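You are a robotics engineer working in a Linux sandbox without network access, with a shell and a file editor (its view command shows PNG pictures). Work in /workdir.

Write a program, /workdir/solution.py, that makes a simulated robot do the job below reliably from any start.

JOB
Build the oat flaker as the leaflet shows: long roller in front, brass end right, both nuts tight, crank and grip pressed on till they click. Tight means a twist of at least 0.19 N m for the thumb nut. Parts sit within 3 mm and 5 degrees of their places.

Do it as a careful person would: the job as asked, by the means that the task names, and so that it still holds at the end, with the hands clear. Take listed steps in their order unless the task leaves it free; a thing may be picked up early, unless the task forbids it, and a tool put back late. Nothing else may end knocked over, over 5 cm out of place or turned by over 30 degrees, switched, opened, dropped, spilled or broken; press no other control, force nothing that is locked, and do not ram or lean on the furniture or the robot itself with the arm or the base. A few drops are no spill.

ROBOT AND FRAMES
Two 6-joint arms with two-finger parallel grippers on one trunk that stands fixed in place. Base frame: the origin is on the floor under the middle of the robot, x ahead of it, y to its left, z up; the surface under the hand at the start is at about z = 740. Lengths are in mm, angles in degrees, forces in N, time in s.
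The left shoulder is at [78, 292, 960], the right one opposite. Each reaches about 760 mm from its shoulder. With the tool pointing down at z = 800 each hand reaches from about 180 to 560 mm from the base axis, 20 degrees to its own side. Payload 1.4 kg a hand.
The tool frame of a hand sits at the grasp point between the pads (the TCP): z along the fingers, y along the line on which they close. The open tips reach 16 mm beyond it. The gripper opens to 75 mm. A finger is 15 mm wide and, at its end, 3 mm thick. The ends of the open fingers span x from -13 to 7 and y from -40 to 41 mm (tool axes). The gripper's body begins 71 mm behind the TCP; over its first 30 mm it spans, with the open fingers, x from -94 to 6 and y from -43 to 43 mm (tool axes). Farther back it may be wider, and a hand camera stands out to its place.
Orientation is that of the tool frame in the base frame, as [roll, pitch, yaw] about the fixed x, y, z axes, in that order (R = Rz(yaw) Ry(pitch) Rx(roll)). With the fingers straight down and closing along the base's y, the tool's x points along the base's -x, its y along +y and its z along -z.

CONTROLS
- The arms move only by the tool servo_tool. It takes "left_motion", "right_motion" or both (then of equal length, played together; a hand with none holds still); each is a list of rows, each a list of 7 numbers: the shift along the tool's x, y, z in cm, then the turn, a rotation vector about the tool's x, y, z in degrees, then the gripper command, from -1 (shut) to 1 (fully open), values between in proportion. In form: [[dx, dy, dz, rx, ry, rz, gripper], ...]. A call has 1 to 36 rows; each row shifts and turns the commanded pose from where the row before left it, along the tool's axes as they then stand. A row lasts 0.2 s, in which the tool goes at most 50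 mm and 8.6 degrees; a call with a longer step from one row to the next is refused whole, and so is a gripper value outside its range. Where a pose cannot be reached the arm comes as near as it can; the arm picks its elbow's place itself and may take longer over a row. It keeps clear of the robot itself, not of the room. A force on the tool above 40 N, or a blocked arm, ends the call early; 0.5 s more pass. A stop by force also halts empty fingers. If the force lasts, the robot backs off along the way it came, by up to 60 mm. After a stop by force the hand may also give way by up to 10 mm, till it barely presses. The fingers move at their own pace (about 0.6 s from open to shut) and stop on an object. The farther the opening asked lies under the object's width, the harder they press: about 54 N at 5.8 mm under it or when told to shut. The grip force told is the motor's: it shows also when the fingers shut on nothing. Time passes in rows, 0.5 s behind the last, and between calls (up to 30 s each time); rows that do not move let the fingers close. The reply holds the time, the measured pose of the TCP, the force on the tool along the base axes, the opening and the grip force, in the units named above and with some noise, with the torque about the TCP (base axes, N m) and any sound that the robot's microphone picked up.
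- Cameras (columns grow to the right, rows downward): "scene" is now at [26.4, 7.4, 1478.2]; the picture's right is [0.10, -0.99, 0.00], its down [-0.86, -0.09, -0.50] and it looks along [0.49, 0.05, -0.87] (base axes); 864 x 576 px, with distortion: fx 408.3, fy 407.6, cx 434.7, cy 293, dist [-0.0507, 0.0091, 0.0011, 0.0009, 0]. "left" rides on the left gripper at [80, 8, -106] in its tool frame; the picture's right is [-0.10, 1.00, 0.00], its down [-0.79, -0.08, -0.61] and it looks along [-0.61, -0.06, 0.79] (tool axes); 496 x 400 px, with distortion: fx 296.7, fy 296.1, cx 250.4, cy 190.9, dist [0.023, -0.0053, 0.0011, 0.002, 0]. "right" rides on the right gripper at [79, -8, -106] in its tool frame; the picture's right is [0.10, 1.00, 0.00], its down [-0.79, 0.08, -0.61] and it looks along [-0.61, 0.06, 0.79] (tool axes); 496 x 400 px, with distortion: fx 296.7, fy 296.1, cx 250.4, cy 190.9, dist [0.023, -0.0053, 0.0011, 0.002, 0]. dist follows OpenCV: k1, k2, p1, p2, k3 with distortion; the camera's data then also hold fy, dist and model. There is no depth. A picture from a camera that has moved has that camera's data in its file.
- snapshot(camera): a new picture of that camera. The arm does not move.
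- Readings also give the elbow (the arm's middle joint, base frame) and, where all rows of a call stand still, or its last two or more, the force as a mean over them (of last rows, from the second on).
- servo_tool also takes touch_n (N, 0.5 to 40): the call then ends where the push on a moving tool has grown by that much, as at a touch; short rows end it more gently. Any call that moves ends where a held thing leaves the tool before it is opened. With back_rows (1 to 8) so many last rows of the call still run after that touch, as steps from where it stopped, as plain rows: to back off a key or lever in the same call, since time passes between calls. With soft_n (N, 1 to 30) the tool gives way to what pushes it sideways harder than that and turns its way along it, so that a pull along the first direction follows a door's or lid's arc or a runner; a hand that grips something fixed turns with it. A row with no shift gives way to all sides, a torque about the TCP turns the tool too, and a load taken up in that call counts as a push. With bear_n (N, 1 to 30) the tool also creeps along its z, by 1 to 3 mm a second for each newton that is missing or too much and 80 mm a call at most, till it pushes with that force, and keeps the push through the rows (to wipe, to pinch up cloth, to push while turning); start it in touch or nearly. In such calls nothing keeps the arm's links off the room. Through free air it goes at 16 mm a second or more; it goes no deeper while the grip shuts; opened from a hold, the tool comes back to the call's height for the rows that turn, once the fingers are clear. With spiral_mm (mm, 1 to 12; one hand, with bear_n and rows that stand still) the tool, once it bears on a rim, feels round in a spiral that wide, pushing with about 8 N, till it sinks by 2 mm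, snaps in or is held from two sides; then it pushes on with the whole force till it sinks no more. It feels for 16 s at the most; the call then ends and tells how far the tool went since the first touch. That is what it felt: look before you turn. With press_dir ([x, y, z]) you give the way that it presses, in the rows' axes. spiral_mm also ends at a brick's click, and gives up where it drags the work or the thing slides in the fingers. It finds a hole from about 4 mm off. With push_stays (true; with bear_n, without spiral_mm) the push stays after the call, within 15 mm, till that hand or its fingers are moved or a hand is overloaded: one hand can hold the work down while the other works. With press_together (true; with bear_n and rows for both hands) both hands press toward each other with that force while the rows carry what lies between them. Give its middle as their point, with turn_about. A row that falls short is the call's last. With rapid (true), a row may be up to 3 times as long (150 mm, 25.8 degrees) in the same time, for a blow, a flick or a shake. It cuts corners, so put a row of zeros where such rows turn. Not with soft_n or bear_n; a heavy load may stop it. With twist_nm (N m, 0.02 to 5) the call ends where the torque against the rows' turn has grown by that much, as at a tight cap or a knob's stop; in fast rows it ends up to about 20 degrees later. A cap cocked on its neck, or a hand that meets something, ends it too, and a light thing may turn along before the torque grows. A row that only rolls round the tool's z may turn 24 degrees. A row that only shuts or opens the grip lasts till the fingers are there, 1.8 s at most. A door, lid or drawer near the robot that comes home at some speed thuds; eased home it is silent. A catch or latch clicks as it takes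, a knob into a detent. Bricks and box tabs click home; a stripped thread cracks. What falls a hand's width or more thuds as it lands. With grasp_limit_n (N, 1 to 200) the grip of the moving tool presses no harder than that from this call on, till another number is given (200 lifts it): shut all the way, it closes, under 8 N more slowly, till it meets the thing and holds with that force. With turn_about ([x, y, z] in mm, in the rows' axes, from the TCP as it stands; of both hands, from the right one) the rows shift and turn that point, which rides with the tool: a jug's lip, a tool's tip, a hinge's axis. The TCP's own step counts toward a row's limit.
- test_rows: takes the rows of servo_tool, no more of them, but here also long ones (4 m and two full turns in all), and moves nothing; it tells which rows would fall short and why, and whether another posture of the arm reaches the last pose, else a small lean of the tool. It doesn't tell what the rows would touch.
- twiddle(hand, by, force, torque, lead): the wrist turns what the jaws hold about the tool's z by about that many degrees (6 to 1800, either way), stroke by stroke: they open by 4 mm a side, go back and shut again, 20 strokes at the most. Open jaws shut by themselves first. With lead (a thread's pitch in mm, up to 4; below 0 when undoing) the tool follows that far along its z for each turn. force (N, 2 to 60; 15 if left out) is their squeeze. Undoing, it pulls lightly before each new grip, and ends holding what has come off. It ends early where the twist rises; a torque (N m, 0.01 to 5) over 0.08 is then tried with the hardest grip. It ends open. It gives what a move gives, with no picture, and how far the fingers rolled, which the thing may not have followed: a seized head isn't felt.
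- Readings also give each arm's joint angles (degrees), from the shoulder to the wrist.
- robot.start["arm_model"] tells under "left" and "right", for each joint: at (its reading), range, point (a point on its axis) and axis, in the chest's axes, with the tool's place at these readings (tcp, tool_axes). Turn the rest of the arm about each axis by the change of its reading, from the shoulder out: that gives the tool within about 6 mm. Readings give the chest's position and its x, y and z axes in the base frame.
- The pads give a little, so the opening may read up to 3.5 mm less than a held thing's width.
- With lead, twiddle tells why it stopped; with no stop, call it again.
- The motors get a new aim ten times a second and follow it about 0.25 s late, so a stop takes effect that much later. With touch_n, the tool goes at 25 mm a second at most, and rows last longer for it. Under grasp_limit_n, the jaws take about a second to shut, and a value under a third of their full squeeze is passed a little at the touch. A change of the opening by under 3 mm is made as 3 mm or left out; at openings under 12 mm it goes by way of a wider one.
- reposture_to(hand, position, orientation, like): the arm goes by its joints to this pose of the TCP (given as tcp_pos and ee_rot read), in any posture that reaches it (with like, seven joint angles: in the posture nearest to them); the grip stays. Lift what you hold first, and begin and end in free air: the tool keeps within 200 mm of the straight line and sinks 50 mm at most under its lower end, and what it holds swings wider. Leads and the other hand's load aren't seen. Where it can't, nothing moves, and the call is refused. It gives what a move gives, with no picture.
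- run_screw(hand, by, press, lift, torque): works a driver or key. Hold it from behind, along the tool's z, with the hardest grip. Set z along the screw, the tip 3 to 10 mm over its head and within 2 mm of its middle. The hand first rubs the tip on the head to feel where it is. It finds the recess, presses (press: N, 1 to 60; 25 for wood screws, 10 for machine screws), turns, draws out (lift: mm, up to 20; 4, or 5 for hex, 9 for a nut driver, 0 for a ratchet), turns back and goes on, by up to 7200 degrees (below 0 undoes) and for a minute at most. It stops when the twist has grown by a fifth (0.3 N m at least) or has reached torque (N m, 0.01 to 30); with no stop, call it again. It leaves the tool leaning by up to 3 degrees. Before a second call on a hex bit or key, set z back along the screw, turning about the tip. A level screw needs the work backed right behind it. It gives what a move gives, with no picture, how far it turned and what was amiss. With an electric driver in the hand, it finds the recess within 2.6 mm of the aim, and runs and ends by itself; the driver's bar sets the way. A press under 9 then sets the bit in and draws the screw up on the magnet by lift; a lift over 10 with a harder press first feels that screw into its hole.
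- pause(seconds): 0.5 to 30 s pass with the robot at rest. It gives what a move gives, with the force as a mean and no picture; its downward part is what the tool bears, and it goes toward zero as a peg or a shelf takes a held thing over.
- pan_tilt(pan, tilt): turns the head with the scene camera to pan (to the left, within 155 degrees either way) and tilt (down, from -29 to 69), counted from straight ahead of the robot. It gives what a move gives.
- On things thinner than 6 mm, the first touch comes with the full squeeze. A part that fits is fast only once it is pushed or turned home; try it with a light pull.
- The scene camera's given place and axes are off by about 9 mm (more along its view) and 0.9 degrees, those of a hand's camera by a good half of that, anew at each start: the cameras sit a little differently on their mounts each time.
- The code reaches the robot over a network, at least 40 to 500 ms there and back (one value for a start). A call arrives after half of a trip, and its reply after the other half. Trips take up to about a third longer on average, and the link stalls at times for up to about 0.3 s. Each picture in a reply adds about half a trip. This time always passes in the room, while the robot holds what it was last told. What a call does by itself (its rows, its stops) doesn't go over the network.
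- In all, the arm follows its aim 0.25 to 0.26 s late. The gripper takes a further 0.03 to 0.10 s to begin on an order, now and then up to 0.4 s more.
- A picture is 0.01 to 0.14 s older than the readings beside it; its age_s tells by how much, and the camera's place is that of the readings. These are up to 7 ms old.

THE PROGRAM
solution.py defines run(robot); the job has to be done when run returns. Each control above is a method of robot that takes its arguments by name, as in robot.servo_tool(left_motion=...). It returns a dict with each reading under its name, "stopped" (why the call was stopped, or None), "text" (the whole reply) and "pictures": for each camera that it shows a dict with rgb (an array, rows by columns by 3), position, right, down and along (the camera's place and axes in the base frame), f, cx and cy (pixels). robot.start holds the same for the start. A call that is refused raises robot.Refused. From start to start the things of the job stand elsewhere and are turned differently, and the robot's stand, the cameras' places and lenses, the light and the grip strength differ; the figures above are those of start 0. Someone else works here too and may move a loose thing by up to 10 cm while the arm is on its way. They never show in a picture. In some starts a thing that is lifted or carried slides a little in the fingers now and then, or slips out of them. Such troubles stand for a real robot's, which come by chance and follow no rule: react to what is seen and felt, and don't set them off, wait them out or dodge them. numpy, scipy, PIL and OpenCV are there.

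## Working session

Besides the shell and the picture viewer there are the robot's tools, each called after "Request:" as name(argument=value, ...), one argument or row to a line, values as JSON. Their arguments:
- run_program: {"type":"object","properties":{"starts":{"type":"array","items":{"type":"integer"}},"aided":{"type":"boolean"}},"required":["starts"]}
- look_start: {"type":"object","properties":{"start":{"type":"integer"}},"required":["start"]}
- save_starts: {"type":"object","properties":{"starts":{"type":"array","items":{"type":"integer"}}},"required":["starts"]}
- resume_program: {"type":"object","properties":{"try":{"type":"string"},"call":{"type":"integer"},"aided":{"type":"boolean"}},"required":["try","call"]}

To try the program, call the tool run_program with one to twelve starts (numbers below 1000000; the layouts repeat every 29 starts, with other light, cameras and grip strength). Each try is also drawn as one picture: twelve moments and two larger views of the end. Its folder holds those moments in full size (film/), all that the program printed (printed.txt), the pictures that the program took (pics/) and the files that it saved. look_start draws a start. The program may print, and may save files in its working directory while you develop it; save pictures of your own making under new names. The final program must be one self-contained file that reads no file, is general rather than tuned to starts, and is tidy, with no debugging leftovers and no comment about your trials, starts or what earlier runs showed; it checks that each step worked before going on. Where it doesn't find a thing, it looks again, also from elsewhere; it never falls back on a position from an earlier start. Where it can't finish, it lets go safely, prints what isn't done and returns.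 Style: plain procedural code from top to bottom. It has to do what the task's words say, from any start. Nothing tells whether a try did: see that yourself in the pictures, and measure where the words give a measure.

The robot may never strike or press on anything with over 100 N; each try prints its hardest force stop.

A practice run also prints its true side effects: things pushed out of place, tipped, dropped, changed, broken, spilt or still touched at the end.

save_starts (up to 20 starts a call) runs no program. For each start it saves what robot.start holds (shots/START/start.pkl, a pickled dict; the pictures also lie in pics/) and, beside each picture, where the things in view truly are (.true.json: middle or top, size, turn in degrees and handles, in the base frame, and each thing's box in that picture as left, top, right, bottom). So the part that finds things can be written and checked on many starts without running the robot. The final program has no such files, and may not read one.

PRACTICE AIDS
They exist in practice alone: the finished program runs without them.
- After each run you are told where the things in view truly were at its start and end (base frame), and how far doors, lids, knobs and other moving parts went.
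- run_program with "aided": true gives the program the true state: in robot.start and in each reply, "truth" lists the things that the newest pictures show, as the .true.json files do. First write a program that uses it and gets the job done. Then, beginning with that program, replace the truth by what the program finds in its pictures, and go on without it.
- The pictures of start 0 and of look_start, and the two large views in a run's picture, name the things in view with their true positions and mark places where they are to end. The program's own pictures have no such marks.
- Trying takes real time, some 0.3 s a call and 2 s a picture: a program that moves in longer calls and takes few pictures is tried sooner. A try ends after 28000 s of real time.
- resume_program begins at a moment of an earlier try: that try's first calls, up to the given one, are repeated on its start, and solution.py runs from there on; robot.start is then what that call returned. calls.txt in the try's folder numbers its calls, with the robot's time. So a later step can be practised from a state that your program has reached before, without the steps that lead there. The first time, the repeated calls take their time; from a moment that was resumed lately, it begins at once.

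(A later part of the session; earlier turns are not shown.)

```bash
cd /workdir && ls src dev && wc -l src/*.py
```

```text
dev:
a5.py
after_21.py
after_g.py
after_k.py
after_survey.py
all.sh
base.py
basefit.py
basefit2.py
best.py
build.py
cl.py
crop.py
dims.py
ds.py
e1.py
e2.py
e3.py
e4.py
e5.py
ed.py
ehead.py
fake.py
fake2.py
fing.py
fing2.py
geo.py
kin.py
kin2.py
lay.py
lens.py
lg.sh
lib0.py
models.py
mont.py
nuts.py
off.py
ov.py
par.pkl
pm.py
pm2.py
rc.py
seat.py
seq.py
states
t.py
t1.py
t2.py
t3.py
top.py
trace.txt
undef.py
wrap.py

src:
a_geom.py
b_model.py
c_arm.py
c_parts.py
d_belief.py
e_vision.py
f_find.py
g_move.py
h_plan.py
i_look.py
j_handle.py
k_base.py
l_job.py
   164 src/a_geom.py
    49 src/b_model.py
    75 src/c_arm.py
   113 src/c_parts.py
   158 src/d_belief.py
   220 src/e_vision.py
   267 src/f_find.py
   245 src/g_move.py
   192 src/h_plan.py
   143 src/i_look.py
   368 src/j_handle.py
   126 src/k_base.py
   306 src/l_job.py
  2426 total
```

```bash
cd /workdir && cat src/g_move.py src/i_look.py
```

```text
# ------------------------------------------------------------------ moving

class Mishap(Exception):
    """A step did not go as meant and has to be tried again."""


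PLATFORM = hull_of([box((-100, 160), 420, (700, 862))], 15.0)
PARKED = {hand: shift(220, 520 * SIDE[hand], 1010) @ turn(2, 40 * SIDE[hand]) @ DOWN for hand in HANDS}
OTHER = dict(left="right", right="left")
LOW_POINTS = {hand: np.vstack([PALM["points"][:8] + (0, 0, 4), apply(MOUNT[hand], LENS["points"]) + (5, 0, 0)]) for hand in HANDS}
dice = np.random.default_rng(0)


def reading_in(reply, hand):
    roll, pitch, yaw = reply[hand + "_ee_rot"]
    return shift(*reply[hand + "_tcp_pos"]) @ turn(2, yaw) @ turn(1, pitch) @ turn(0, roll)


def note_reply(reply):
    for hand, arm in arms.items():
        note_reading(hand, reading_in(reply, hand))
        arm.update(width=reply[hand + "_grip_width"], force=np.array(reply[hand + "_ft_force"]), torque=np.array(reply[hand + "_torque"]))
    belief["clicked"] |= "click" in reply["text"]


def slack(hand, T):
    """How many degrees the tightest joint has to spare with the tool truly at T; below zero T is out of reach."""
    error, foot = arms[hand]["error"], shoulder(hand)
    q = joints_for(hand, foot @ inv(twist(error[15:21])) @ inv(foot) @ T) - np.degrees(error[:6])
    return np.minimum(q - JOINT_LOW, JOINT_HIGH - q).min(-1)


def bounded(items):
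    """Shapes with their poses, berths and bounding boxes."""
    points = [apply(T, shape["points"]) for shape, T, _ in items]
    return dict(items=items, low=np.array([P.min(0) for P in points]), high=np.array([P.max(0) for P in points]))


def load_of(hand, T):
    name = arms[hand]["holds"]
    return [(PARTS[things[name]["kind"]], T @ things[name]["local"], 0.0)] if name else []


def surroundings(hand, skip=(), idle=None):
    """All that a hand must keep clear of; `idle` is where the other hand will be."""
    other = OTHER[hand]
    T = where(other) if idle is None else idle
    items = [(PARTS[thing["kind"]], where(name), 12.0 if thing["kind"] == "leaflet" else 0.0) for name, thing in things.items()
             if thing["kind"] and thing["found"] and name not in skip and thing["parent"] != hand]
    return bounded(items + [(PLATFORM, EYE, 0.0)] + [(shape, U, berth + 12) for shape, U, berth in robot_shapes(other, T, 75)])


def room(shapes, world, most, floor=TABLE):
    """The least distance from the shapes to the world and the table, as far as it is under `most`."""
    for shape, T, berth in shapes:
        P = apply(T, shape["points"])
        low, high = P.min(0), P.max(0)
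        most = min(most, low[2] - floor - berth)
        for k in np.flatnonzero(((world["low"] < high + most + berth + 22) & (world["high"] > low - most - berth - 22)).all(1)):
            other, U, more = world["items"][k]
            if (world["low"][k] < high + most + berth + more).all() and (world["high"][k] > low - most - berth - more).all():
                most = min(most, clearance(other, U, shape, T, most + berth + more + 0.01) - berth - more)
        if most < -1:
            break
    return most


def play(robot, paths, **options):
    """Sends each hand through its list of aims, one a row, with the opening that is set for it."""
    count = max(len(path) for path in paths.values())
    for first in range(0, count, 36):
        rows = {}
        for hand, path in paths.items():
            arm, rows[hand + "_motion"] = arms[hand], []
            for k in range(first, min(first + 36, count)):
                aim = path[min(k, len(path) - 1)]
                step = untwist(inv(arm["aim"]) @ aim)
                rows[hand + "_motion"].append([*map(float, step[:3] / 10), *map(float, np.degrees(step[3:])), float(arm["opening"] / 37.5 - 1)])
                arm["aim"] = arm["aim"] @ twist(step)
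        reply = robot.servo_tool(**rows, **options)
        note_reply(reply)
        lost = [hand for hand, arm in arms.items() if arm["holds"] and (
            arm["width"] < 0.3 * arm["span"] - 0.5 or "(%s hand): the held thing left" % hand in (reply["stopped"] or ""))]
        if lost or reply["stopped"] or "out of reach" in reply["text"]:
            for hand in paths:
                arms[hand]["aim"] = arms[hand]["reading"]
            for hand in lost:
                lose(arms[hand]["holds"])
                arms[hand].update(holds=None, span=0.0)
            raise Mishap(reply["stopped"] or ("a part slipped out" if lost else "a pose was out of reach"))
    return reply


def lose(name):
    """Notes that a part is no longer where it was believed to be, and may lie on any side."""
    lay(name, where(name))
    things[name].update(found=False, fell=True)


def line(A, B, step, degrees=7.0):
    """Poses along the straight way from A to B, with shorter steps toward the end."""
    distance, angle = gap(A, B)
    n = int(max(distance / step, angle / degrees) * 1.3) + 1
    return [blend(A, B, 1 - (1 - (k + 1) / n) ** 1.3) for k in range(n)]


def joint_aim(hand, goal):
    """The joint angles to aim at, so that the tool truly comes to the goal."""
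    return joints_for(hand, reading_for(hand, goal)) + arms[hand]["trail"]


def note_trail(hand, share=1.0):
    """Notes by how much the joints of a hand in free air trail their aims."""
    arm = arms[hand]
    arm["trail"] = arm["trail"] + share * (joints_for(hand, arm["aim"]) - joints_for(hand, arm["reading"]) - arm["trail"])


def play_joints(robot, rows, **options):
    """Sends each hand through its rows of joint angles."""
    paths = {hand: [arms[hand]["aim"]] for hand in rows}
    for row in zip(*rows.values()):
        goals = {hand: chain(hand, q)[-1] for hand, q in zip(rows, row)}
        count = 1 + int(max(max(np.divide(gap(paths[hand][-1], T), (45, 8.3))) for hand, T in goals.items()))
        for hand, T in goals.items():
            paths[hand] += [blend(paths[hand][-1], T, (k + 1) / count) for k in range(count)]
    return play(robot, {hand: path[1:] for hand, path in paths.items()}, **options)


def glide(robot, hand, goal, step=12.0, shake=False):
    """Moves the tool straight to a goal. A fading shake at the end frees the joints of their friction."""
    rows = [joint_aim(hand, T) for T in line(where(hand), goal, step)]
    if shake:
        rows = rows[:-1] + [rows[-1] + size * FRICTION for size in np.repeat([1.6, -1.35, 1.1, -0.8, 0.5], 2)] + rows[-1:]
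    play_joints(robot, {hand: rows})


def settle(robot, hand, goal, mm=1.2, degrees=0.8, tries=2):
    """Brings the tool closely to a goal in free air."""
    for _ in range(tries):
        free = arms[hand]["force"]
        glide(robot, hand, goal, 9, True)
        distance, angle = gap(where(hand), goal)
        if distance > 7 and np.linalg.norm(arms[hand]["force"] - free) > 9:
            relax(robot, hand)
            raise Mishap("the %s hand met something" % hand)
        note_trail(hand, 1.0 if distance > 2 else 0.6)
        if distance < mm and angle < degrees:
            return


def lead_for(hand, T, point, force, torque=0.0):
    """By how much the aims of the soft joints have to lead for the tool at T to bear on a point with a force (N) and torque (N mm)."""
    frames = chain(hand, joints_for(hand, T))
    return np.array([F[:3, axis] @ (np.cross(point - F[:3, 3], force) + torque) for F, axis in zip(frames, JOINT_AXES)]) / STIFFNESS


def bearing_on(hand, T, point, force, torque=0.0):
    """The joint angles to aim at, so that the tool stays at T while it bears on a point."""
    return joint_aim(hand, T) + lead_for(hand, T, point, force, torque)


def relax(robot, *hands):
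    """Lets hands stop pushing."""
    play_joints(robot, {hand: np.linspace(joints_for(hand, arms[hand]["aim"]), joint_aim(hand, where(hand)), 4)[1:] for hand in hands})


def set_opening(robot, hand, opening, squeeze=200):
    arms[hand]["opening"] = min(opening, 75.0)
    play(robot, {hand: [arms[hand]["aim"]] * 3}, grasp_limit_n=squeeze)


def route(hand, goal, width, berth):
    """Joint angles to pass through on a way to the goal that keeps a berth from all things, or None."""
    world, start = surroundings(hand), where(hand)

    def shapes(T):
        return load_of(hand, T) + robot_shapes(hand, T, width)

    ends = [(T, room(shapes(T), world, berth + 2)) for T in (start, goal)]

    def free(a, b):
        n = int(np.abs(b - a) @ (0.4, 0.4, 0.3, 0.2, 0.2, 0.15) / 1.2) + 1
        for k in sorted(range(1, n + 1), key=lambda k: -(k & -k)):
            T = chain(hand, a + (b - a) * k / n)[-1]
            need = min(berth, *[least - 1.5 + berth / 120 * np.dot(gap(T, end), (1, 1.5)) for end, least in ends])
            if room(shapes(T), world, need) < need:
                return False
        return True

    def raised(q, by, nod):
        return np.clip(q + (0, -by, 0, by * nod, 0, 0), JOINT_LOW, JOINT_HIGH)

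    a, b = joints_for(hand, start), joints_for(hand, goal)
    if free(a, b):
        return [a, b]
    trees = [[[a]], [[b]]]
    lifts = [(by, nod) for by in (10, 20, 32) for nod in (1, 0)]
    for n in range(300):
        own, far = trees[n % 2], trees[1 - n % 2]
        if n < 2 * len(lifts):
            path = own[0]
            q = raised(path[-1], *lifts[n // 2])
        else:
            path = own[dice.integers(len(own))]
            q = raised(path[-1] + dice.normal(size=6) * (12, 8, 14, 16, 16, 25) * dice.uniform(0.2, 1.5), dice.uniform(0, 15), dice.uniform())
        if free(path[-1], q):
            own.append(path + [q])
            for other in sorted(far, key=lambda other: np.abs(other[-1] - q).sum() - 30 * (len(other) > 1))[:2]:
                if free(q, other[-1]):
                    whole = own[-1] + other[::-1]
                    return whole[::-1] if n % 2 else whole
    return None


def travel(robot, hand, goal, opening=None):
    """Moves a hand round all that is in its way, and sets its opening meanwhile."""
    arm = arms[hand]
    width = arm["span"] if arm["holds"] else max(arm["width"], opening or 0)
    corners = route(hand, goal, width, 18.0) or route(hand, goal, width, 10.0) or route(hand, goal, width, 5.0)
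    if not corners:
        raise Mishap("no free way for the %s hand" % hand)
    if opening is not None:
        arm["opening"] = min(opening, 75.0)
    if gap(arm["aim"], arm["reading"])[0] > 5:
        arm["aim"] = arm["reading"]
    corners = [joints_for(hand, arm["aim"])] + [joints_for(hand, reading_for(hand, chain(hand, q)[-1])) for q in corners[1:]]
    path, fastest = [arm["aim"]], 30.0 if arm["holds"] else 45.0
    for a, b in zip(corners, corners[1:]):
        poses = [chain(hand, q)[-1] for q in np.linspace(a, b, 2 + int(np.abs(b - a).max() / 0.6))]
        for T, after in zip(poses[1:], poses[2:]):
            distance, angle = gap(path[-1], after)
            if distance > min(fastest, 10 + 0.6 * min(gap(T, end)[0] for end in (poses[0], poses[-1]))) or angle > 8:
                path.append(T)
        path.append(poses[-1])
    arm["exit"] = None
    play(robot, {hand: path[1:] + path[-1:]})
    arm["exit"] = goal
    note_trail(hand)


def park(robot, hand, opening=None):
    if gap(where(hand), PARKED[hand])[0] > 30:
        travel(robot, hand, PARKED[hand], opening)


# ------------------------------------------------------------------ looking

STOCK = dict(base=1, deck=1, box=1, lid=1, leaflet=1, hopper=1, long=1, short=1, rack=1, cheek=2, crank=1, keeper=2, grip=1, nut=2,
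             bearing=4)
FIXTURES = ("leaflet", "rack")
LOOKOUTS = [(x, y, TABLE) for x in (330, 560) for y in (-380, -130, 120, 340, 540)]


def begin(robot):
    arms.clear()
    things.clear()
    belief.update(cov=np.zeros((0, 0)), white={}, phantoms=[], reserved=[], clicked=False)
    for hand in HANDS:
        reading, picture = reading_in(robot.start, hand), robot.start["pictures"][hand]
        arms[hand] = dict(error=ARM_USUAL.copy(), block=new_block(ARM_SPREAD), reading=reading, aim=reading, opening=75.0, holds=None,
                          span=0.0, exit=None, trail=np.zeros(6), given=inv(reading) @ camera_place(picture),
                          mount=find_mount(new_view(picture), hand, robot.start[hand + "_grip_width"]))
    note_reply(robot.start)
    add_thing("scene", None)
    for kind, count in STOCK.items():
        for k in range(count):
            add_thing(kind if count == 1 else "%s %d" % (kind, k + 1), kind)


def look(robot, camera):
    reply = robot.snapshot(camera=camera)
    belief["clicked"] |= "click" in reply["text"]
    view = dict(new_view(reply["pictures"][camera]), rides=camera, mount=EYE, shades=[])
    if camera in HANDS:
        arm = arms[camera]
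        note_reading(camera, camera_place(view) @ inv(arm["given"]))
        if arm["mount"] is None and arm["width"] > 70:
            arm["mount"] = find_mount(view, camera, arm["width"])
        view["mount"] = MOUNT[camera] if arm["mount"] is None else arm["mount"]
        view["shades"] = [(shape, inv(view["mount"]) @ T) for shape, T in own_shades(camera, max(arm["width"], arm["span"]))]
    for hand in set(HANDS) - {camera}:
        T = where(hand)
        links = robot_shapes(hand, T, arms[hand]["width"]) + [(UPPER_LINK, chain(hand, joints_for(hand, T))[1], 0)]
        view["shades"] += [(shape, inv(camera_of(view)) @ U) for shape, U, _ in links]
    return view


def nearest_hand(point):
    return "left" if point[1] > 0 else "right"


def look_at(robot, hand, point, far, aside=0):
    """Takes a picture of a place with a hand's camera, from this far and, if it can, this much from the side."""
    world = surroundings(hand)
    for more, swing, tilt in itertools.product((0, 50, 110, 180), (aside, aside / 2, 0, -25), (0, 18, -15, 35, 50)):
        T = turn(2, heading(point - shoulder(hand)[:3, 3]) + swing) @ turn(1, -tilt) @ DOWN
        T[:3, 3] = point - apply(T @ MOUNT[hand], (0, 0, far + more))
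        if slack(hand, T) > 4 and room(robot_shapes(hand, T, 75), world, 35) >= 35:
            travel(robot, hand, T, 75)
            return look(robot, hand)
    raise Mishap("no place to look from")


def middle_of(name):
    return apply(where(name), PARTS[things[name]["kind"]]["mid"])


def loose_things():
    return [name for name, thing in things.items() if thing["found"] and thing["parent"] is None]


def near(point, reach):
    """The known things round a place that are not in a hand."""
    return [name for name, thing in things.items() if thing["found"] and thing["parent"] not in HANDS and name != "leaflet"
            and np.linalg.norm(middle_of(name) - point) < reach + PARTS[thing["kind"]]["radius"] / 2]


def missing():
    return [name for name, thing in things.items() if thing["kind"] and not thing["found"]]


def hunt(robot):
    """Looks from close by, all over the table and on top of the work, for the parts that the head camera does not show."""
    for aside in (0, 40, -40):
        spots = [(*middle_of(name)[:2], TABLE) for name in missing() if things[name]["fell"]]
        for spot in np.array(spots + [(*middle_of("base")[:2], TABLE)] * bool(spots) + LOOKOUTS):
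            if not set(missing()) - set(FIXTURES):
                return
            hand = nearest_hand(spot - (0, aside, 0))
            park(robot, OTHER[hand])
            try:
                view = look_at(robot, hand, spot, 300, aside)
            except Mishap:
                continue
            confirm(view, near(spot, 160))
            for name in missing():
                if name != "leaflet" and not search(view, name, spot, 200, 0.52) and things[name]["fell"]:
                    search(view, name, middle_of("base"), 95, 0.55, 137.9 if things["deck"]["placed"] else 18.7)


def note_bench():
    """Notes the bounds within which there must be table, given that it is about square to the robot and all things lie on it."""
    feet = np.array([P[:2] for shape, T in known_shapes(None) for P in apply(T, shape["points"]) if P[2] < TABLE + 15])
    normals = np.array([turn(2, side + slant)[:2, 0] for side in range(0, 360, 90) for slant in (-6, 0, 6)])
    belief["bench"] = np.c_[normals, -(feet @ normals.T).max(0)]


def survey(robot):
    """Finds all things with the head camera, and ties both hands' cameras to it by way of the base."""
    note_reply(robot.pan_tilt(pan=5, tilt=60))
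    for hand in HANDS:
        park(robot, hand, 75)
    put("scene", None, camera_place(robot.snapshot(camera="scene")["pictures"]["scene"]), spread((9, 9, 12), 1.0))
    view = look(robot, "scene")
    for name in missing():
        search(view, name, least=0.35 if name == "base" else 0.47)
    if not things["base"]["found"]:
        hunt(robot)
    for hand in HANDS:
        fits = 0
        for aside, far in ((0, 340), (30, 320), (-25, 380), (15, 420)):
            fits += fits < 2 and tie_in(look_at(robot, hand, apply(where("base"), (0, 0, 30)), far, aside * SIDE[hand]))
        park(robot, hand)
    hunt(robot)
    note_bench()


def refresh(robot):
    """Checks with the head camera that the loose things are still where they were, and finds those that are not."""
    for hand in HANDS:
        park(robot, hand)
    view, gone = look(robot, "scene"), []
    for root in set(loose_things()) - set(FIXTURES):
        name = max(members_of(root), key=lambda name: shown(view, name))
        if shown(view, name) > 0.6 * whole_length(view, PARTS[things[name]["kind"]], inv(camera_of(view)) @ where(name)):
            if judged(view, name, covers_for(view, name))["merit"] < 0.4:
                gone.append(root)
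    for root in sorted(gone):
        if len(members_of(root)) > 1:
            track_loose(view, root, 8)
        else:
            search(view, root, middle_of(root), 135)
    for name in missing():
        if name not in FIXTURES and not search(view, name, middle_of(name), 135):
            search(view, name)
    hunt(robot)
```

```bash
cd /workdir && cat src/h_plan.py src/j_handle.py
```

```text
# ------------------------------------------------------------------ choosing how to hold a part

PAD_POINTS = (((-5, 0), 0.0), ((-1.5, 7), 0.2), ((0.5, 13), 0.7), ((4.3, 13.4), 1.1), ((-3.3, 13.4), 1.1))
STANDOFF = 45.0


def grasps_of(shape):
    """All ways to pinch a part: the tool's pose in the part's frame, the width, and how poor a hold it is."""
    if "grasps" not in shape:
        rows = []
        for centre, axis, width, fault in shape["pinches"]:
            across = np.cross(axis, X if abs(axis[0]) < 0.7 else Y)
            across = -Z if abs(axis[2]) < 0.01 else across
            lever = shape["centre"] - centre
            poor = fault + 0.008 * np.linalg.norm(lever) + 0.012 * abs(np.cross(lever, Z) @ axis)
            for side in BOTH:
                for angle in range(0, 360, 15):
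                    for (x, z), shallow in PAD_POINTS:
                        rows.append((frame(centre, side * axis, across) @ turn(1, angle) @ shift(-x, 0, -z), width, poor + shallow, fault))
        shape["grasps"] = dict(zip(("pose", "width", "cost", "fault"), map(np.array, zip(*rows))), fits={})
    return shape["grasps"]


def openings_for(width):
    return [min(75.0, max(width + more, 13.0)) for more in (16, 10, 6)]


def self_fit(shape, g):
    """The openings with which the hand is clear of the part itself in this grasp."""
    grasps = grasps_of(shape)
    if g not in grasps["fits"]:
        world, T = bounded([(shape, EYE, 0.0)]), grasps["pose"][g]
        body = [(PALM, T, 3.0), (LENS, T @ MOUNT["left"], 12.0)]
        good = room(body, world, 1.0, -1e6) >= 1 and room(finger_shapes(T, grasps["width"][g] + 3), world, 0.5, -1e6) >= 0.5
        grasps["fits"][g] = [width for width in openings_for(grasps["width"][g])
                             if good and room(finger_shapes(T, width), world, 1.2, -1e6) >= 1.2]
    return grasps["fits"][g]


def pose_cost(hand, T, width, ways=()):
    """How awkward tool poses are for a hand, with these shifts of them; infinite if out of reach or in the table."""
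    spare = slack(hand, T)
    for way in ways:
        spare = np.minimum(spare, slack(hand, shift(*way) @ T) + 1)
    tips = T[..., 2, 3] + 16 * T[..., 2, 2] + np.minimum(-5 * T[..., 2, 0], 6.3 * T[..., 2, 0]) - np.abs(T[..., 2, 1]) * (width / 2 + 6)
    body = T[..., 2, 3] + (T[..., 2, :3] @ LOW_POINTS[hand].T).min(-1)
    gaze = T[..., 2, :3] @ MOUNT[hand][:3, 2]
    cost = 3.0 / (1 + np.maximum(spare, 0) / 4) + 0.5 * (1 + T[..., 2, 2]) + 0.05 * np.maximum(TABLE + 25 - body, 0) + 2 * np.maximum(gaze + 0.3, 0)
    return np.where((spare > 0.5) & (tips > TABLE + 0.8) & (body > TABLE + 3) & (T[..., 2, 2] < 0.1), cost, np.inf)


def access(hand, T, openings, world):
    """An opening and a straight way out from the tool pose T, past all things, or None."""
    up = Z - T[2, 1] * T[:3, 1]
    for opening in openings:
        if room(robot_shapes(hand, T, opening), world, 0.7) < 0.7:
            continue
        for way in (-T[:3, 2], up - T[:3, 2], up):
            way = way * STANDOFF / (np.linalg.norm(way) + 1e-9)
            if slack(hand, shift(*way) @ T) > 0 and all(
                    room(robot_shapes(hand, shift(*way * share) @ T, opening), world, need) >= need
                    for share, need in ((1.0, 5.0), (0.2, 0.7), (0.45, 0.7), (0.7, 1.5))):
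                return opening, way
    return None


def stance(name, pose, out=25 * Z, fine=False, likes=None):
    """The costs of all grasps on a part at a pose that it leaves or reaches along `out`, by hand, like pose and grasp."""
    shape = PARTS[things[name]["kind"]]
    grasps, likes = grasps_of(shape), shape["alike"] if likes is None else likes
    T = (pose @ likes)[:, None] @ grasps["pose"]
    cost = np.array([pose_cost(hand, T, grasps["width"], (out,)) for hand in HANDS])
    if fine:
        cost[:, :, grasps["fault"] >= ROUGH] = np.inf
    worlds = [surroundings(hand, (name,), PARKED[OTHER[hand]]) for hand in HANDS]
    return dict(shape=shape, pose=pose, likes=likes, out=out, tools=T, cost=cost, worlds=worlds, known={})


def checked_hold(at, h, g):
    """The cheapest way for a hand to take a grasp without touching anything else, or None."""
    if (h, g) not in at["known"]:
        at["known"][h, g] = None
        shape, hand, openings = at["shape"], HANDS[h], self_fit(at["shape"], g)
        for v in np.argsort(at["cost"][h, :, g])[:8] if openings else ():
            if not np.isfinite(at["cost"][h, v, g]):
                break
            T, width, pose = at["tools"][v, g], grasps_of(shape)["width"][g], at["pose"] @ at["likes"][v]
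            found = access(hand, T, openings, bounded(at["worlds"][h]["items"] + [(shape, pose, 0.0)]))
            shares = np.linspace(0, 1, 2 + int(np.linalg.norm(at["out"]) / 25))[1:]
            if found and all(room(robot_shapes(hand, shift(*at["out"] * share) @ T, width), at["worlds"][h], 0.7) >= 0.7 for share in shares):
                cramped = 4 - room(finger_shapes(T, width), at["worlds"][h], 4.0, TABLE - 2)
                cost = at["cost"][h, v, g] + 0.06 * (width + 16 - found[0]) + 0.4 * cramped
                at["known"][h, g] = dict(hand=hand, g=g, like=at["likes"][v], opening=found[0], way=found[1], cost=cost, pose=pose)
                break
    return at["known"][h, g]


def ranked(cost, most):
    order = np.argsort(cost, axis=None)[:most]
    return [np.unravel_index(k, cost.shape) for k in order[np.isfinite(cost.ravel()[order])]]


def common_grasp(start, end):
    """The best grasp that is good both where a part is and where it goes."""
    own = grasps_of(start["shape"])["cost"]
    cost = start["cost"].min(1) + end["cost"].min(1) + own
    best, least = None, np.inf
    for h, g in ranked(cost, 900):
        if cost[h, g] >= least - 0.1:
            break
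        holds = checked_hold(end, h, g) and (checked_hold(start, h, g), checked_hold(end, h, g))
        if holds and holds[0] and holds[0]["cost"] + holds[1]["cost"] + own[g] < least:
            best, least = holds, holds[0]["cost"] + holds[1]["cost"] + own[g]
    return best


def varied_holds(at, most=60):
    """Good holds on a part, for each direction from which a hand can come a deep one and a shallow one."""
    grasps, found = grasps_of(at["shape"]), {}
    for h, g in ranked(at["cost"].min(1) + grasps["cost"], 1200):
        key = (h, g % len(PAD_POINTS) < 2, *np.round(grasps["pose"][g, :3, 1:3].ravel(), 2))
        if key not in found and len(found) < most and checked_hold(at, h, g):
            found[key] = checked_hold(at, h, g)
    return list(found.values())


def hold_costs(shape, poses, holds):
    """For each pose of a part, the cost of the best of these holds there."""
    grasps, best = grasps_of(shape), np.full(len(poses), np.inf)
    for hold in holds:
        T = poses[:, None] @ (shape["alike"] @ grasps["pose"][hold["g"]])
        cost = pose_cost(hold["hand"], T, grasps["width"][hold["g"]], (25 * Z,)).min(1)
        best = np.minimum(best, cost + hold["cost"] + grasps["cost"][hold["g"]])
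    return best


def only(at, holds):
    """A stance limited to the grasps of these holds."""
    cost = np.full_like(at["cost"], np.inf)
    for hold in holds:
        h = HANDS.index(hold["hand"])
        cost[h, :, hold["g"]] = at["cost"][h, :, hold["g"]] + hold["cost"]
    return cost


def spare_poses(name):
    """Poses in which a part could be put down, clear of all else and of the room that is kept for the work, and how crowded each is."""
    shape = PARTS[things[name]["kind"]]
    spots = np.array([(x, y, TABLE) for x in range(260, 640, 12) for y in range(-560, 620, 12)], float)
    apart = 25 - (spots[:, :2] @ belief["bench"][:, :2].T + belief["bench"][:, 2]).max(1) * 2
    for other, T in known_shapes(name) + belief["reserved"]:
        P = apply(inv(T), spots + (0, 0, 10))
        apart = np.minimum(apart, np.linalg.norm(P - np.clip(P, other["low"], other["high"]), axis=1) - 0.12 * other["high"][2])
    apart -= min(shape["radius"], np.linalg.norm(shape["points"] - shape["centre"], axis=1).max())
    far = np.hypot(spots[:, 0] - 60, np.abs(spots[:, 1]) - 300)
    crowding, kept = 0.03 * np.maximum(40 - apart, 0) + 0.004 * np.maximum(far - 400, 0), []
    for k in np.argsort(crowding):
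        if len(kept) < 70 and apart[k] > -0.25 * shape["radius"] and all(np.linalg.norm(spots[k] - spots[j]) > 28 + apart[k] / 2 for j in kept):
            kept.append(k)
    rests = shape["rests"][1:] if things[name]["kind"] in ("long", "short") else shape["rests"]
    rows = [(shift(*spots[k]) @ turn(2, yaw) @ rest, crowding[k] + 0.7 * (r >= shape["usual"]))
            for r, rest in enumerate(rests) for k in kept for yaw in range(0, 360 // len(shape["twins"]), 30)]
    if not rows:
        raise Mishap("there is no room to put the %s down" % name)
    return tuple(map(np.array, zip(*rows)))


def is_free(name, pose):
    return all(clearance(PARTS[things[name]["kind"]], pose, other, T, 14.0) >= 14 for other, T in known_shapes(name) + belief["reserved"])


def stopover(name, start, finals):
    """A grasp and a spare pose from which the part is nearer to being held in one of the final holds."""
    shape = start["shape"]
    firsts = varied_holds(start)
    poses, crowding = spare_poses(name)
    putting = hold_costs(shape, poses, firsts) + crowding + 0.002 * np.linalg.norm(poses[:, :3, 3] - start["pose"][:3, 3], axis=1)
    for _ in range(3):
        taking = hold_costs(shape, poses, finals) if finals else np.zeros(len(poses))
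        for k, in ranked(putting + taking, 40):
            if is_free(name, poses[k]):
                there = stance(name, poses[k])
                holds = common_grasp(start, dict(there, cost=only(there, firsts)))
                if holds and (not finals or varied_holds(dict(there, cost=only(there, finals)), 1)):
                    return holds
        sides = {}
        for k, in ranked(taking + crowding, len(poses)):
            sides.setdefault(tuple(np.round(poses[k, 2, :3], 1)), []).append(k)
        finals = [hold for ks in sides.values() for k in ks[:60:20] for hold in varied_holds(stance(name, poses[k]), 25)]
    return None


# ------------------------------------------------------------------ handling parts

IN_HAND = spread((0.4, 0.1, 0.4), (0.15, 0.7, 0.15))
LANE = hull_of([box((-40, 220), 80, (0, 60))], 8.0)


def track_held(view, name):
    return track(view, name, name, IN_HAND, inv(things[name]["local"]))


def is_in_place(robot, hand, name):
    """Looks at a part with a hand's camera. If it is not where it was believed to be, looks for it round there."""
    view, root, point = look(robot, hand), root_of(name), middle_of(name)
    confirm(view, [other for other in near(point, 110) if root_of(other) != root])
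    if track_loose(view, root) or shown(view, name) < 70 or things[name]["vouched"]:
        return True
    if len(members_of(root)) > 1:
        track_loose(look_at(robot, hand, point, 300), root, 8)
    elif not search(view, name, point, 130) and not search(look_at(robot, hand, point, 300), name, point, 150):
        belief["phantoms"].append((things[name]["kind"], where(name)))
        lose(name)
    things[name]["vouched"] = things[name]["found"] and np.linalg.norm(middle_of(name) - point) < 3
    return False


def check_place(robot, hand, name):
    if not is_in_place(robot, hand, name):
        raise Mishap("the %s was not where it had been seen" % name)


def outside(hold, T):
    """The pose on a hold's way out from the tool pose T at which the open hand is well clear."""
    hand, world = hold["hand"], surroundings(hold["hand"])
    poses = [shift(*hold["way"] * share) @ T for share in (1.0, 1.5, 2.0, 2.5)]
    rooms = [room(robot_shapes(hand, U, hold["opening"]), world, 15) if slack(hand, U) > 0 else -1 for U in poses]
    return poses[np.argmax(np.array(rooms) - 1.5 * np.arange(4) - 99 * (np.minimum.accumulate(rooms) < 2))]


def reach_for(robot, name, hold, grasp):
    """Brings the open fingers round a part; `grasp` is the tool's pose in the part's frame."""
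    hand = hold["hand"]
    park(robot, OTHER[hand])
    travel(robot, hand, outside(hold, where(name) @ grasp), hold["opening"])
    arms[hand]["hold"] = hold
    for share in (0.55, 0.0):
        check_place(robot, hand, name)
        T = where(name) @ grasp
        if slack(hand, T) < -2 or room(robot_shapes(hand, T, hold["opening"]), surroundings(hand), 0, TABLE - 1) < -0.5:
            raise Mishap("the %s has to be taken another way" % name)
        settle(robot, hand, shift(*hold["way"] * share) @ T, 3.0 if share else 1.3, 2.0 if share else 1.0)


def draw_back(robot, hold):
    """Opens a hand where it is and draws it back."""
    hand = hold["hand"]
    arms[hand].update(holds=None, span=0.0, exit=outside(hold, where(hand)))
    set_opening(robot, hand, hold["opening"])
    glide(robot, hand, arms[hand]["exit"], 10)
    note_trail(hand)


def take(robot, name, hold, out):
    """Grasps a part and draws it out of its place."""
    hand, shape = hold["hand"], PARTS[things[name]["kind"]]
    arm, (grasp, width, fault) = arms[hand], (grasps_of(shape)[key][hold["g"]] for key in ("pose", "width", "fault"))
    regauge(name, nearest_alike(shape, where(name), hold["pose"]))
    reach_for(robot, name, hold, grasp)
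    set_opening(robot, hand, 0)
    things[name]["vouched"] = False
    if arm["width"] < 0.3 or fault < LOOSE and not width - 4.5 < arm["width"] < width + 2.5:
        loosen(name, 8 * ON_TABLE, upright(where(name), shape["centre"]))
        raise Mishap("the fingers missed the %s" % name)
    attach(name, hand)
    if fault < LOOSE:
        loosen(name, spread((0.5, 3, 0.5), (3, 1.0, 3)), inv(things[name]["local"]))
        expect(name, inv(grasp), spread((30, 0.25, 30), (0.6, 45, 0.6)), inv(things[name]["local"]))
    else:
        loosen(name, spread(2, 10), inv(things[name]["local"]))
    arm.update(holds=name, span=width if fault < LOOSE else arm["width"], exit=shift(*out) @ where(hand))
    for _ in range(2):
        if gap(where(hand), arm["exit"])[0] > 6:
            glide(robot, hand, arm["exit"], 8)
            note_trail(hand)
    track_held(look(robot, hand), name)


def set_down(robot, name, hold):
    """Puts the part that a hand holds on the table."""
    hand, shape = hold["hand"], PARTS[things[name]["kind"]]

    def tool(height):
        return shift(z=height) @ hold["pose"] @ inv(things[name]["local"])

    travel(robot, hand, tool(25))
    view = look(robot, hand)
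    track_held(view, name)
    confirm(view, near(hold["pose"][:3, 3], 130))
    settle(robot, hand, tool(7), 3.0, 2.0)
    glide(robot, hand, tool(-5), 3)
    offset = apply(where(name), shape["centre"]) - apply(hold["pose"], shape["centre"])
    lay(name, shift(*offset[:2]) @ hold["pose"], 2.0, 3.0)
    things[name]["fell"] = True
    draw_back(robot, hold)
    is_in_place(robot, hand, name)


def way_out(name):
    """How a part is first lifted or drawn out."""
    thing = things[name]
    if thing["parent"]:
        return thing["out"]
    return Z * (45 if thing["kind"] in ("long", "short") else 25)


def move_aside(robot, names, finals=()):
    """Puts the first of these parts that can be moved down elsewhere; with final holds given, so that it comes nearer to being
    held in one of them. Returns whether there was one."""
    for name in names:
        start = stance(name, where(name), way_out(name))
        holds = stopover(name, start, finals)
        if holds:
            take(robot, name, holds[0], start["out"])
            set_down(robot, name, holds[1])
            return True
    return False


def in_the_way(shape, poses, berth):
    return [name for name in loose_things() if name not in ("base", "leaflet")
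            and min(clearance(shape, T, PARTS[things[name]["kind"]], where(name), berth) for T in poses) < berth]


def clear(robot, shape, T, but):
    """Keeps a room free from now on, and moves all loose parts but one out of it. Returns how many were moved."""
    belief["reserved"].append((shape, T))
    return sum(move_aside(robot, [name]) for name in in_the_way(shape, [T], 1) if name not in (but, *FIXTURES))


def uncover(robot, name):
    """Clears a lane from a part toward the nearer shoulder. Returns whether anything was moved."""
    point = middle_of(name)
    moved = clear(robot, LANE, shift(*point[:2], TABLE) @ turn(2, heading(shoulder(nearest_hand(point))[:3, 3] - point)), name)
    belief["reserved"].pop()
    return moved > 0


def put_away(robot, hand):
    """Puts down what a hand holds, wherever that can be done with the grasp that it has."""
    name, g = arms[hand]["holds"], arms[hand]["hold"]["g"]
    shape = PARTS[things[name]["kind"]]
    poses, crowding = spare_poses(name)
    for k, in ranked(hold_costs(shape, poses, [arms[hand]["hold"]]) + crowding, 60):
        hold = is_free(name, poses[k]) and checked_hold(stance(name, poses[k]), HANDS.index(hand), g)
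        if hold:
            return set_down(robot, name, hold)
    raise Mishap("there is no room to put the %s down" % name)


def recover(robot):
    """Takes both hands out of the work and empties them."""
    for hand in HANDS[::-1]:
        arm = arms[hand]
        if not arm["holds"] and arm["opening"] < 5:
            set_opening(robot, hand, arm["hold"]["opening"])
        goal, arm["exit"] = arm["exit"], None
        if goal is not None and gap(where(hand), goal)[0] > 8:
            glide(robot, hand, goal, 6)
    for hand, arm in arms.items():
        if arm["holds"]:
            put_away(robot, hand)


def spare(kind):
    """The parts of a kind that are still to be placed; one that is partly in its place comes before all others."""
    names = [name for name, thing in things.items() if thing["kind"] == kind and thing["found"] and not thing["placed"]]
    if not names:
        raise Mishap("no %s is to be seen" % kind)
    return [name for name in names if things[name]["parent"]] or names


def fetch(robot, kind, pose, out, **wishes):
    """Takes a part of a kind so that it can be brought to a pose. Returns its name and the hold at that pose."""
    for _ in range(5):
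        names = sorted(spare(kind), key=lambda name: np.linalg.norm(middle_of(name) - pose[:3, 3]))
        for name in names:
            start, end = stance(name, where(name), way_out(name)), stance(name, pose, out, fine=True, **wishes)
            holds = common_grasp(start, end)
            if holds:
                take(robot, name, holds[0], start["out"])
                return name, holds[1]
        if not move_aside(robot, names, varied_holds(end)) and not uncover(robot, names[0]):
            break
    raise Mishap("no %s can be held as needed" % kind)


# ------------------------------------------------------------------ fitting parts together

PLAY = dict(long=spread((0.5, 0.05, 0.05), 0.05), crank=spread((0.5, 0.05, 0.05), (2, 0.1, 0.1)))
STIR = dict(push=1.5, aside=4.0)


def fetch_for(robot, kind, host, seat, gates, out=Z, home=1.2, **wishes):
    """Takes a part for a seat on a host. Returns how it has to be fitted there.

    `out` leads away from the seat. The gates are the heights over it of the rims that the part has to be lined up with.
    Under the height `home` the part is in."""
    name, hold = fetch(robot, kind, where(host) @ seat, where(host)[:3, :3] @ out * (gates[0] + 22), **wishes)
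    lever = min(60, 1.2 * PARTS[kind]["radius"]) if PARTS[kind]["spin"] is None and out[2] else 0
    return dict(name=name, hand=hold["hand"], hold=hold, host=host, local=seat @ hold["like"], out=out, gates=gates, home=home, lever=lever)


def tool_over(fit, height):
    return where(fit["host"]) @ shift(*fit["out"] * height) @ fit["local"] @ inv(things[fit["name"]]["local"])


def height_of(fit):
    return (apply(inv(where(fit["host"])), where(fit["name"])[:3, 3]) - fit["local"][:3, 3]) @ fit["out"]


def inward(fit):
    return -where(fit["host"])[:3, :3] @ fit["out"]


def inspect(robot, fit):
    """Looks at a held part and at the work, with the head camera too if the hand's does not show both."""
    held = work = False
    for camera in (fit["hand"], "scene"):
        if not (held and work):
            view = look(robot, camera)
            held |= track_held(view, fit["name"])
            work |= track_loose(view, "base")
            if fit["host"] in PLAY:
                track(view, fit["host"], fit["host"], PLAY[fit["host"]], EYE)
    return held and work


def lead(robot, fit, heights, push=0.0, aside=0.0):
    """Aims the part at these heights over its seat, one a row, with a push behind it.

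    Meanwhile it is stirred sideways and about its way with a fading force, so that it finds its fit."""
    hand, way = fit["hand"], inward(fit)
    point = where(fit["name"])[:3, 3]
    first = np.cross(way, X if abs(way[0]) < 0.7 else Y)
    first /= np.linalg.norm(first)
    phases, rows = dice.uniform(0, 2 * np.pi, 5), []
    for k, height in enumerate(heights):
        wave = np.sin(2 * np.pi * k / np.array([6.1, 4.6, 9.7, 5.3, 4.0]) + phases) * (k < len(heights) - 1)
        start = min(1, (k + 1) / 3)
        stir = start * aside * (1 - 0.6 * k / len(heights)) * wave
        wrench = start * push * way + stir[0] * first + stir[1] * np.cross(way, first), fit["lever"] * stir[2] * way
        rows.append(bearing_on(hand, tool_over(fit, height), point, *wrench) + 1.3 * FRICTION * np.r_[wave[[3, 4, 4]], 0, 0, 0])
    play_joints(robot, {hand: rows})


def line_up(robot, fit, height):
    """Holds the part still, by sight, straight before its seat."""
    hand = fit["hand"]
    for _ in range(4):
        settle(robot, hand, tool_over(fit, height), tries=1)
        inspect(robot, fit)
        off = untwist(inv(where(fit["name"])) @ where(fit["host"]) @ shift(*fit["out"] * height_of(fit)) @ fit["local"])
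        if np.linalg.norm(off[:3]) < 1.1 and np.degrees(np.linalg.norm(off[3:])) < 0.8:
            return


def slide_on(robot, fit):
    """Leads a part on toward its seat, stirring it where it catches. Returns whether it came home."""
    stalls = 0
    while stalls < 3 and height_of(fit) > fit["home"]:
        before = height_of(fit)
        if not stalls:
            goal = max(0, before - 24, *[gate - 4 for gate in fit["gates"] if gate < before + 3])
            pace = np.clip((before - goal) / 8, 1, 3)
            lead(robot, fit, np.r_[np.arange(before - pace, goal, -pace), goal, goal, goal])
            moved = before - height_of(fit) > max(1.5, min(before - goal - 2, 12))
        else:
            at_gate = min(abs(before + 0.5 - gate) for gate in fit["gates"]) < 2.5
            lead(robot, fit, [before - 1] * 20, *((STIR["push"], STIR["aside"]) if at_gate else (1 + 2 * stalls, 3)))
            moved = before - height_of(fit) > 2.2
        stalls = 0 if moved else stalls + 1
    relax(robot, fit["hand"])
    if stalls:
        inspect(robot, fit)
    return height_of(fit) < fit["home"] + 1.3


def slide_in(robot, fit):
    """Leads a part past its gates to its seat. If it sticks, draws it back and tries anew."""
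    for _ in range(10):
        if height_of(fit) > fit["gates"][0]:
            line_up(robot, fit, fit["gates"][0] + 4)
        if slide_on(robot, fit):
            return
        lead(robot, fit, height_of(fit) + np.array([2, 4, 6, 8, 8]))
    raise Mishap("the %s would not go in" % fit["name"])


def insert(robot, fit):
    """Carries a held part to its seat and sets it in. One that slips out close by is taken to have dropped in."""
    name, hand, gate = fit["name"], fit["hand"], fit["gates"][0]
    travel(robot, hand, tool_over(fit, gate + 22))
    if not inspect(robot, fit):
        loosen(name, 8 * IN_HAND, inv(things[name]["local"]))
        if not track_held(look(robot, hand), name):
            raise Mishap("the %s has shifted in the fingers" % name)
    try:
        settle(robot, hand, tool_over(fit, gate + 8), tries=1)
        slide_in(robot, fit)
    except Mishap:
        if things[name]["found"]:
            raise
        things[name]["found"] = True


def let_go(robot, fit):
    """Leaves a part on its host."""
    things[fit["name"]]["out"] = inward(fit) * (height_of(fit) - fit["gates"][0] - 22)
    attach(fit["name"], fit["host"])
    draw_back(robot, fit["hold"])


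def find_among(view, name, host, poses, sd):
    """Believes a part to have that one of several poses on a host which fits the picture best; the first is favoured.
    Returns whether it is seen there."""
    cov, covers, fits = belief["cov"], covers_for(view, name), []
    for k, local in enumerate(poses):
        belief["cov"] = cov.copy()
        put(name, host, local, sd)
        fit = judged(view, name, covers)
        fits.append((fit["trust"] + 0.02 * (k == 0), fit, local, belief["cov"]))
    _, fit, things[name]["local"], belief["cov"] = max(fits, key=lambda found: found[0])
    if fit["trust"] > 0.45:
        take_fit(fit, fit["slope"])
    return fit["trust"] > 0.45


def views_of(robot, hand, name):
    """Pictures of a part on the work: from where a hand is and then, as long as more are asked for, from round about."""
    point = middle_of(name)
    for eye, aside in ((hand, None), (hand, 0), (OTHER[hand], 0), (hand, 45 * SIDE[hand])):
        if aside is not None:
            park(robot, OTHER[eye])
        view = look(robot, eye) if aside is None else look_at(robot, eye, point, 250, aside)
        things[name]["found"] = False
        track_loose(view, "base")
        things[name]["found"] = True
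        yield view


def check_seated(robot, hand, name, seat, out):
    """Makes sure by sight that a part that was let go sits in its seat."""
    host, left, doubts = things[name]["parent"], things[name]["local"], 0
    seat = nearest_alike(PARTS[things[name]["kind"]], seat, left)
    for view in views_of(robot, hand, name):
        if find_among(view, name, host, [shift(*out * height) @ seat for height in (0, 3, 6, 12)] + [left], spread(0.6, 0.7)):
            distance, angle = gap(things[name]["local"], seat)
            if distance < 2.4 and angle < 4:
                expect(name, seat, spread(0.5, 0.5))
                things[name]["placed"] = True
                return
            doubts += 1
            if doubts > 1:
                raise Mishap("the %s does not sit in its place" % name)
    if not doubts:
        lose(name)
    raise Mishap("the %s is not to be seen in its place" % name)
```

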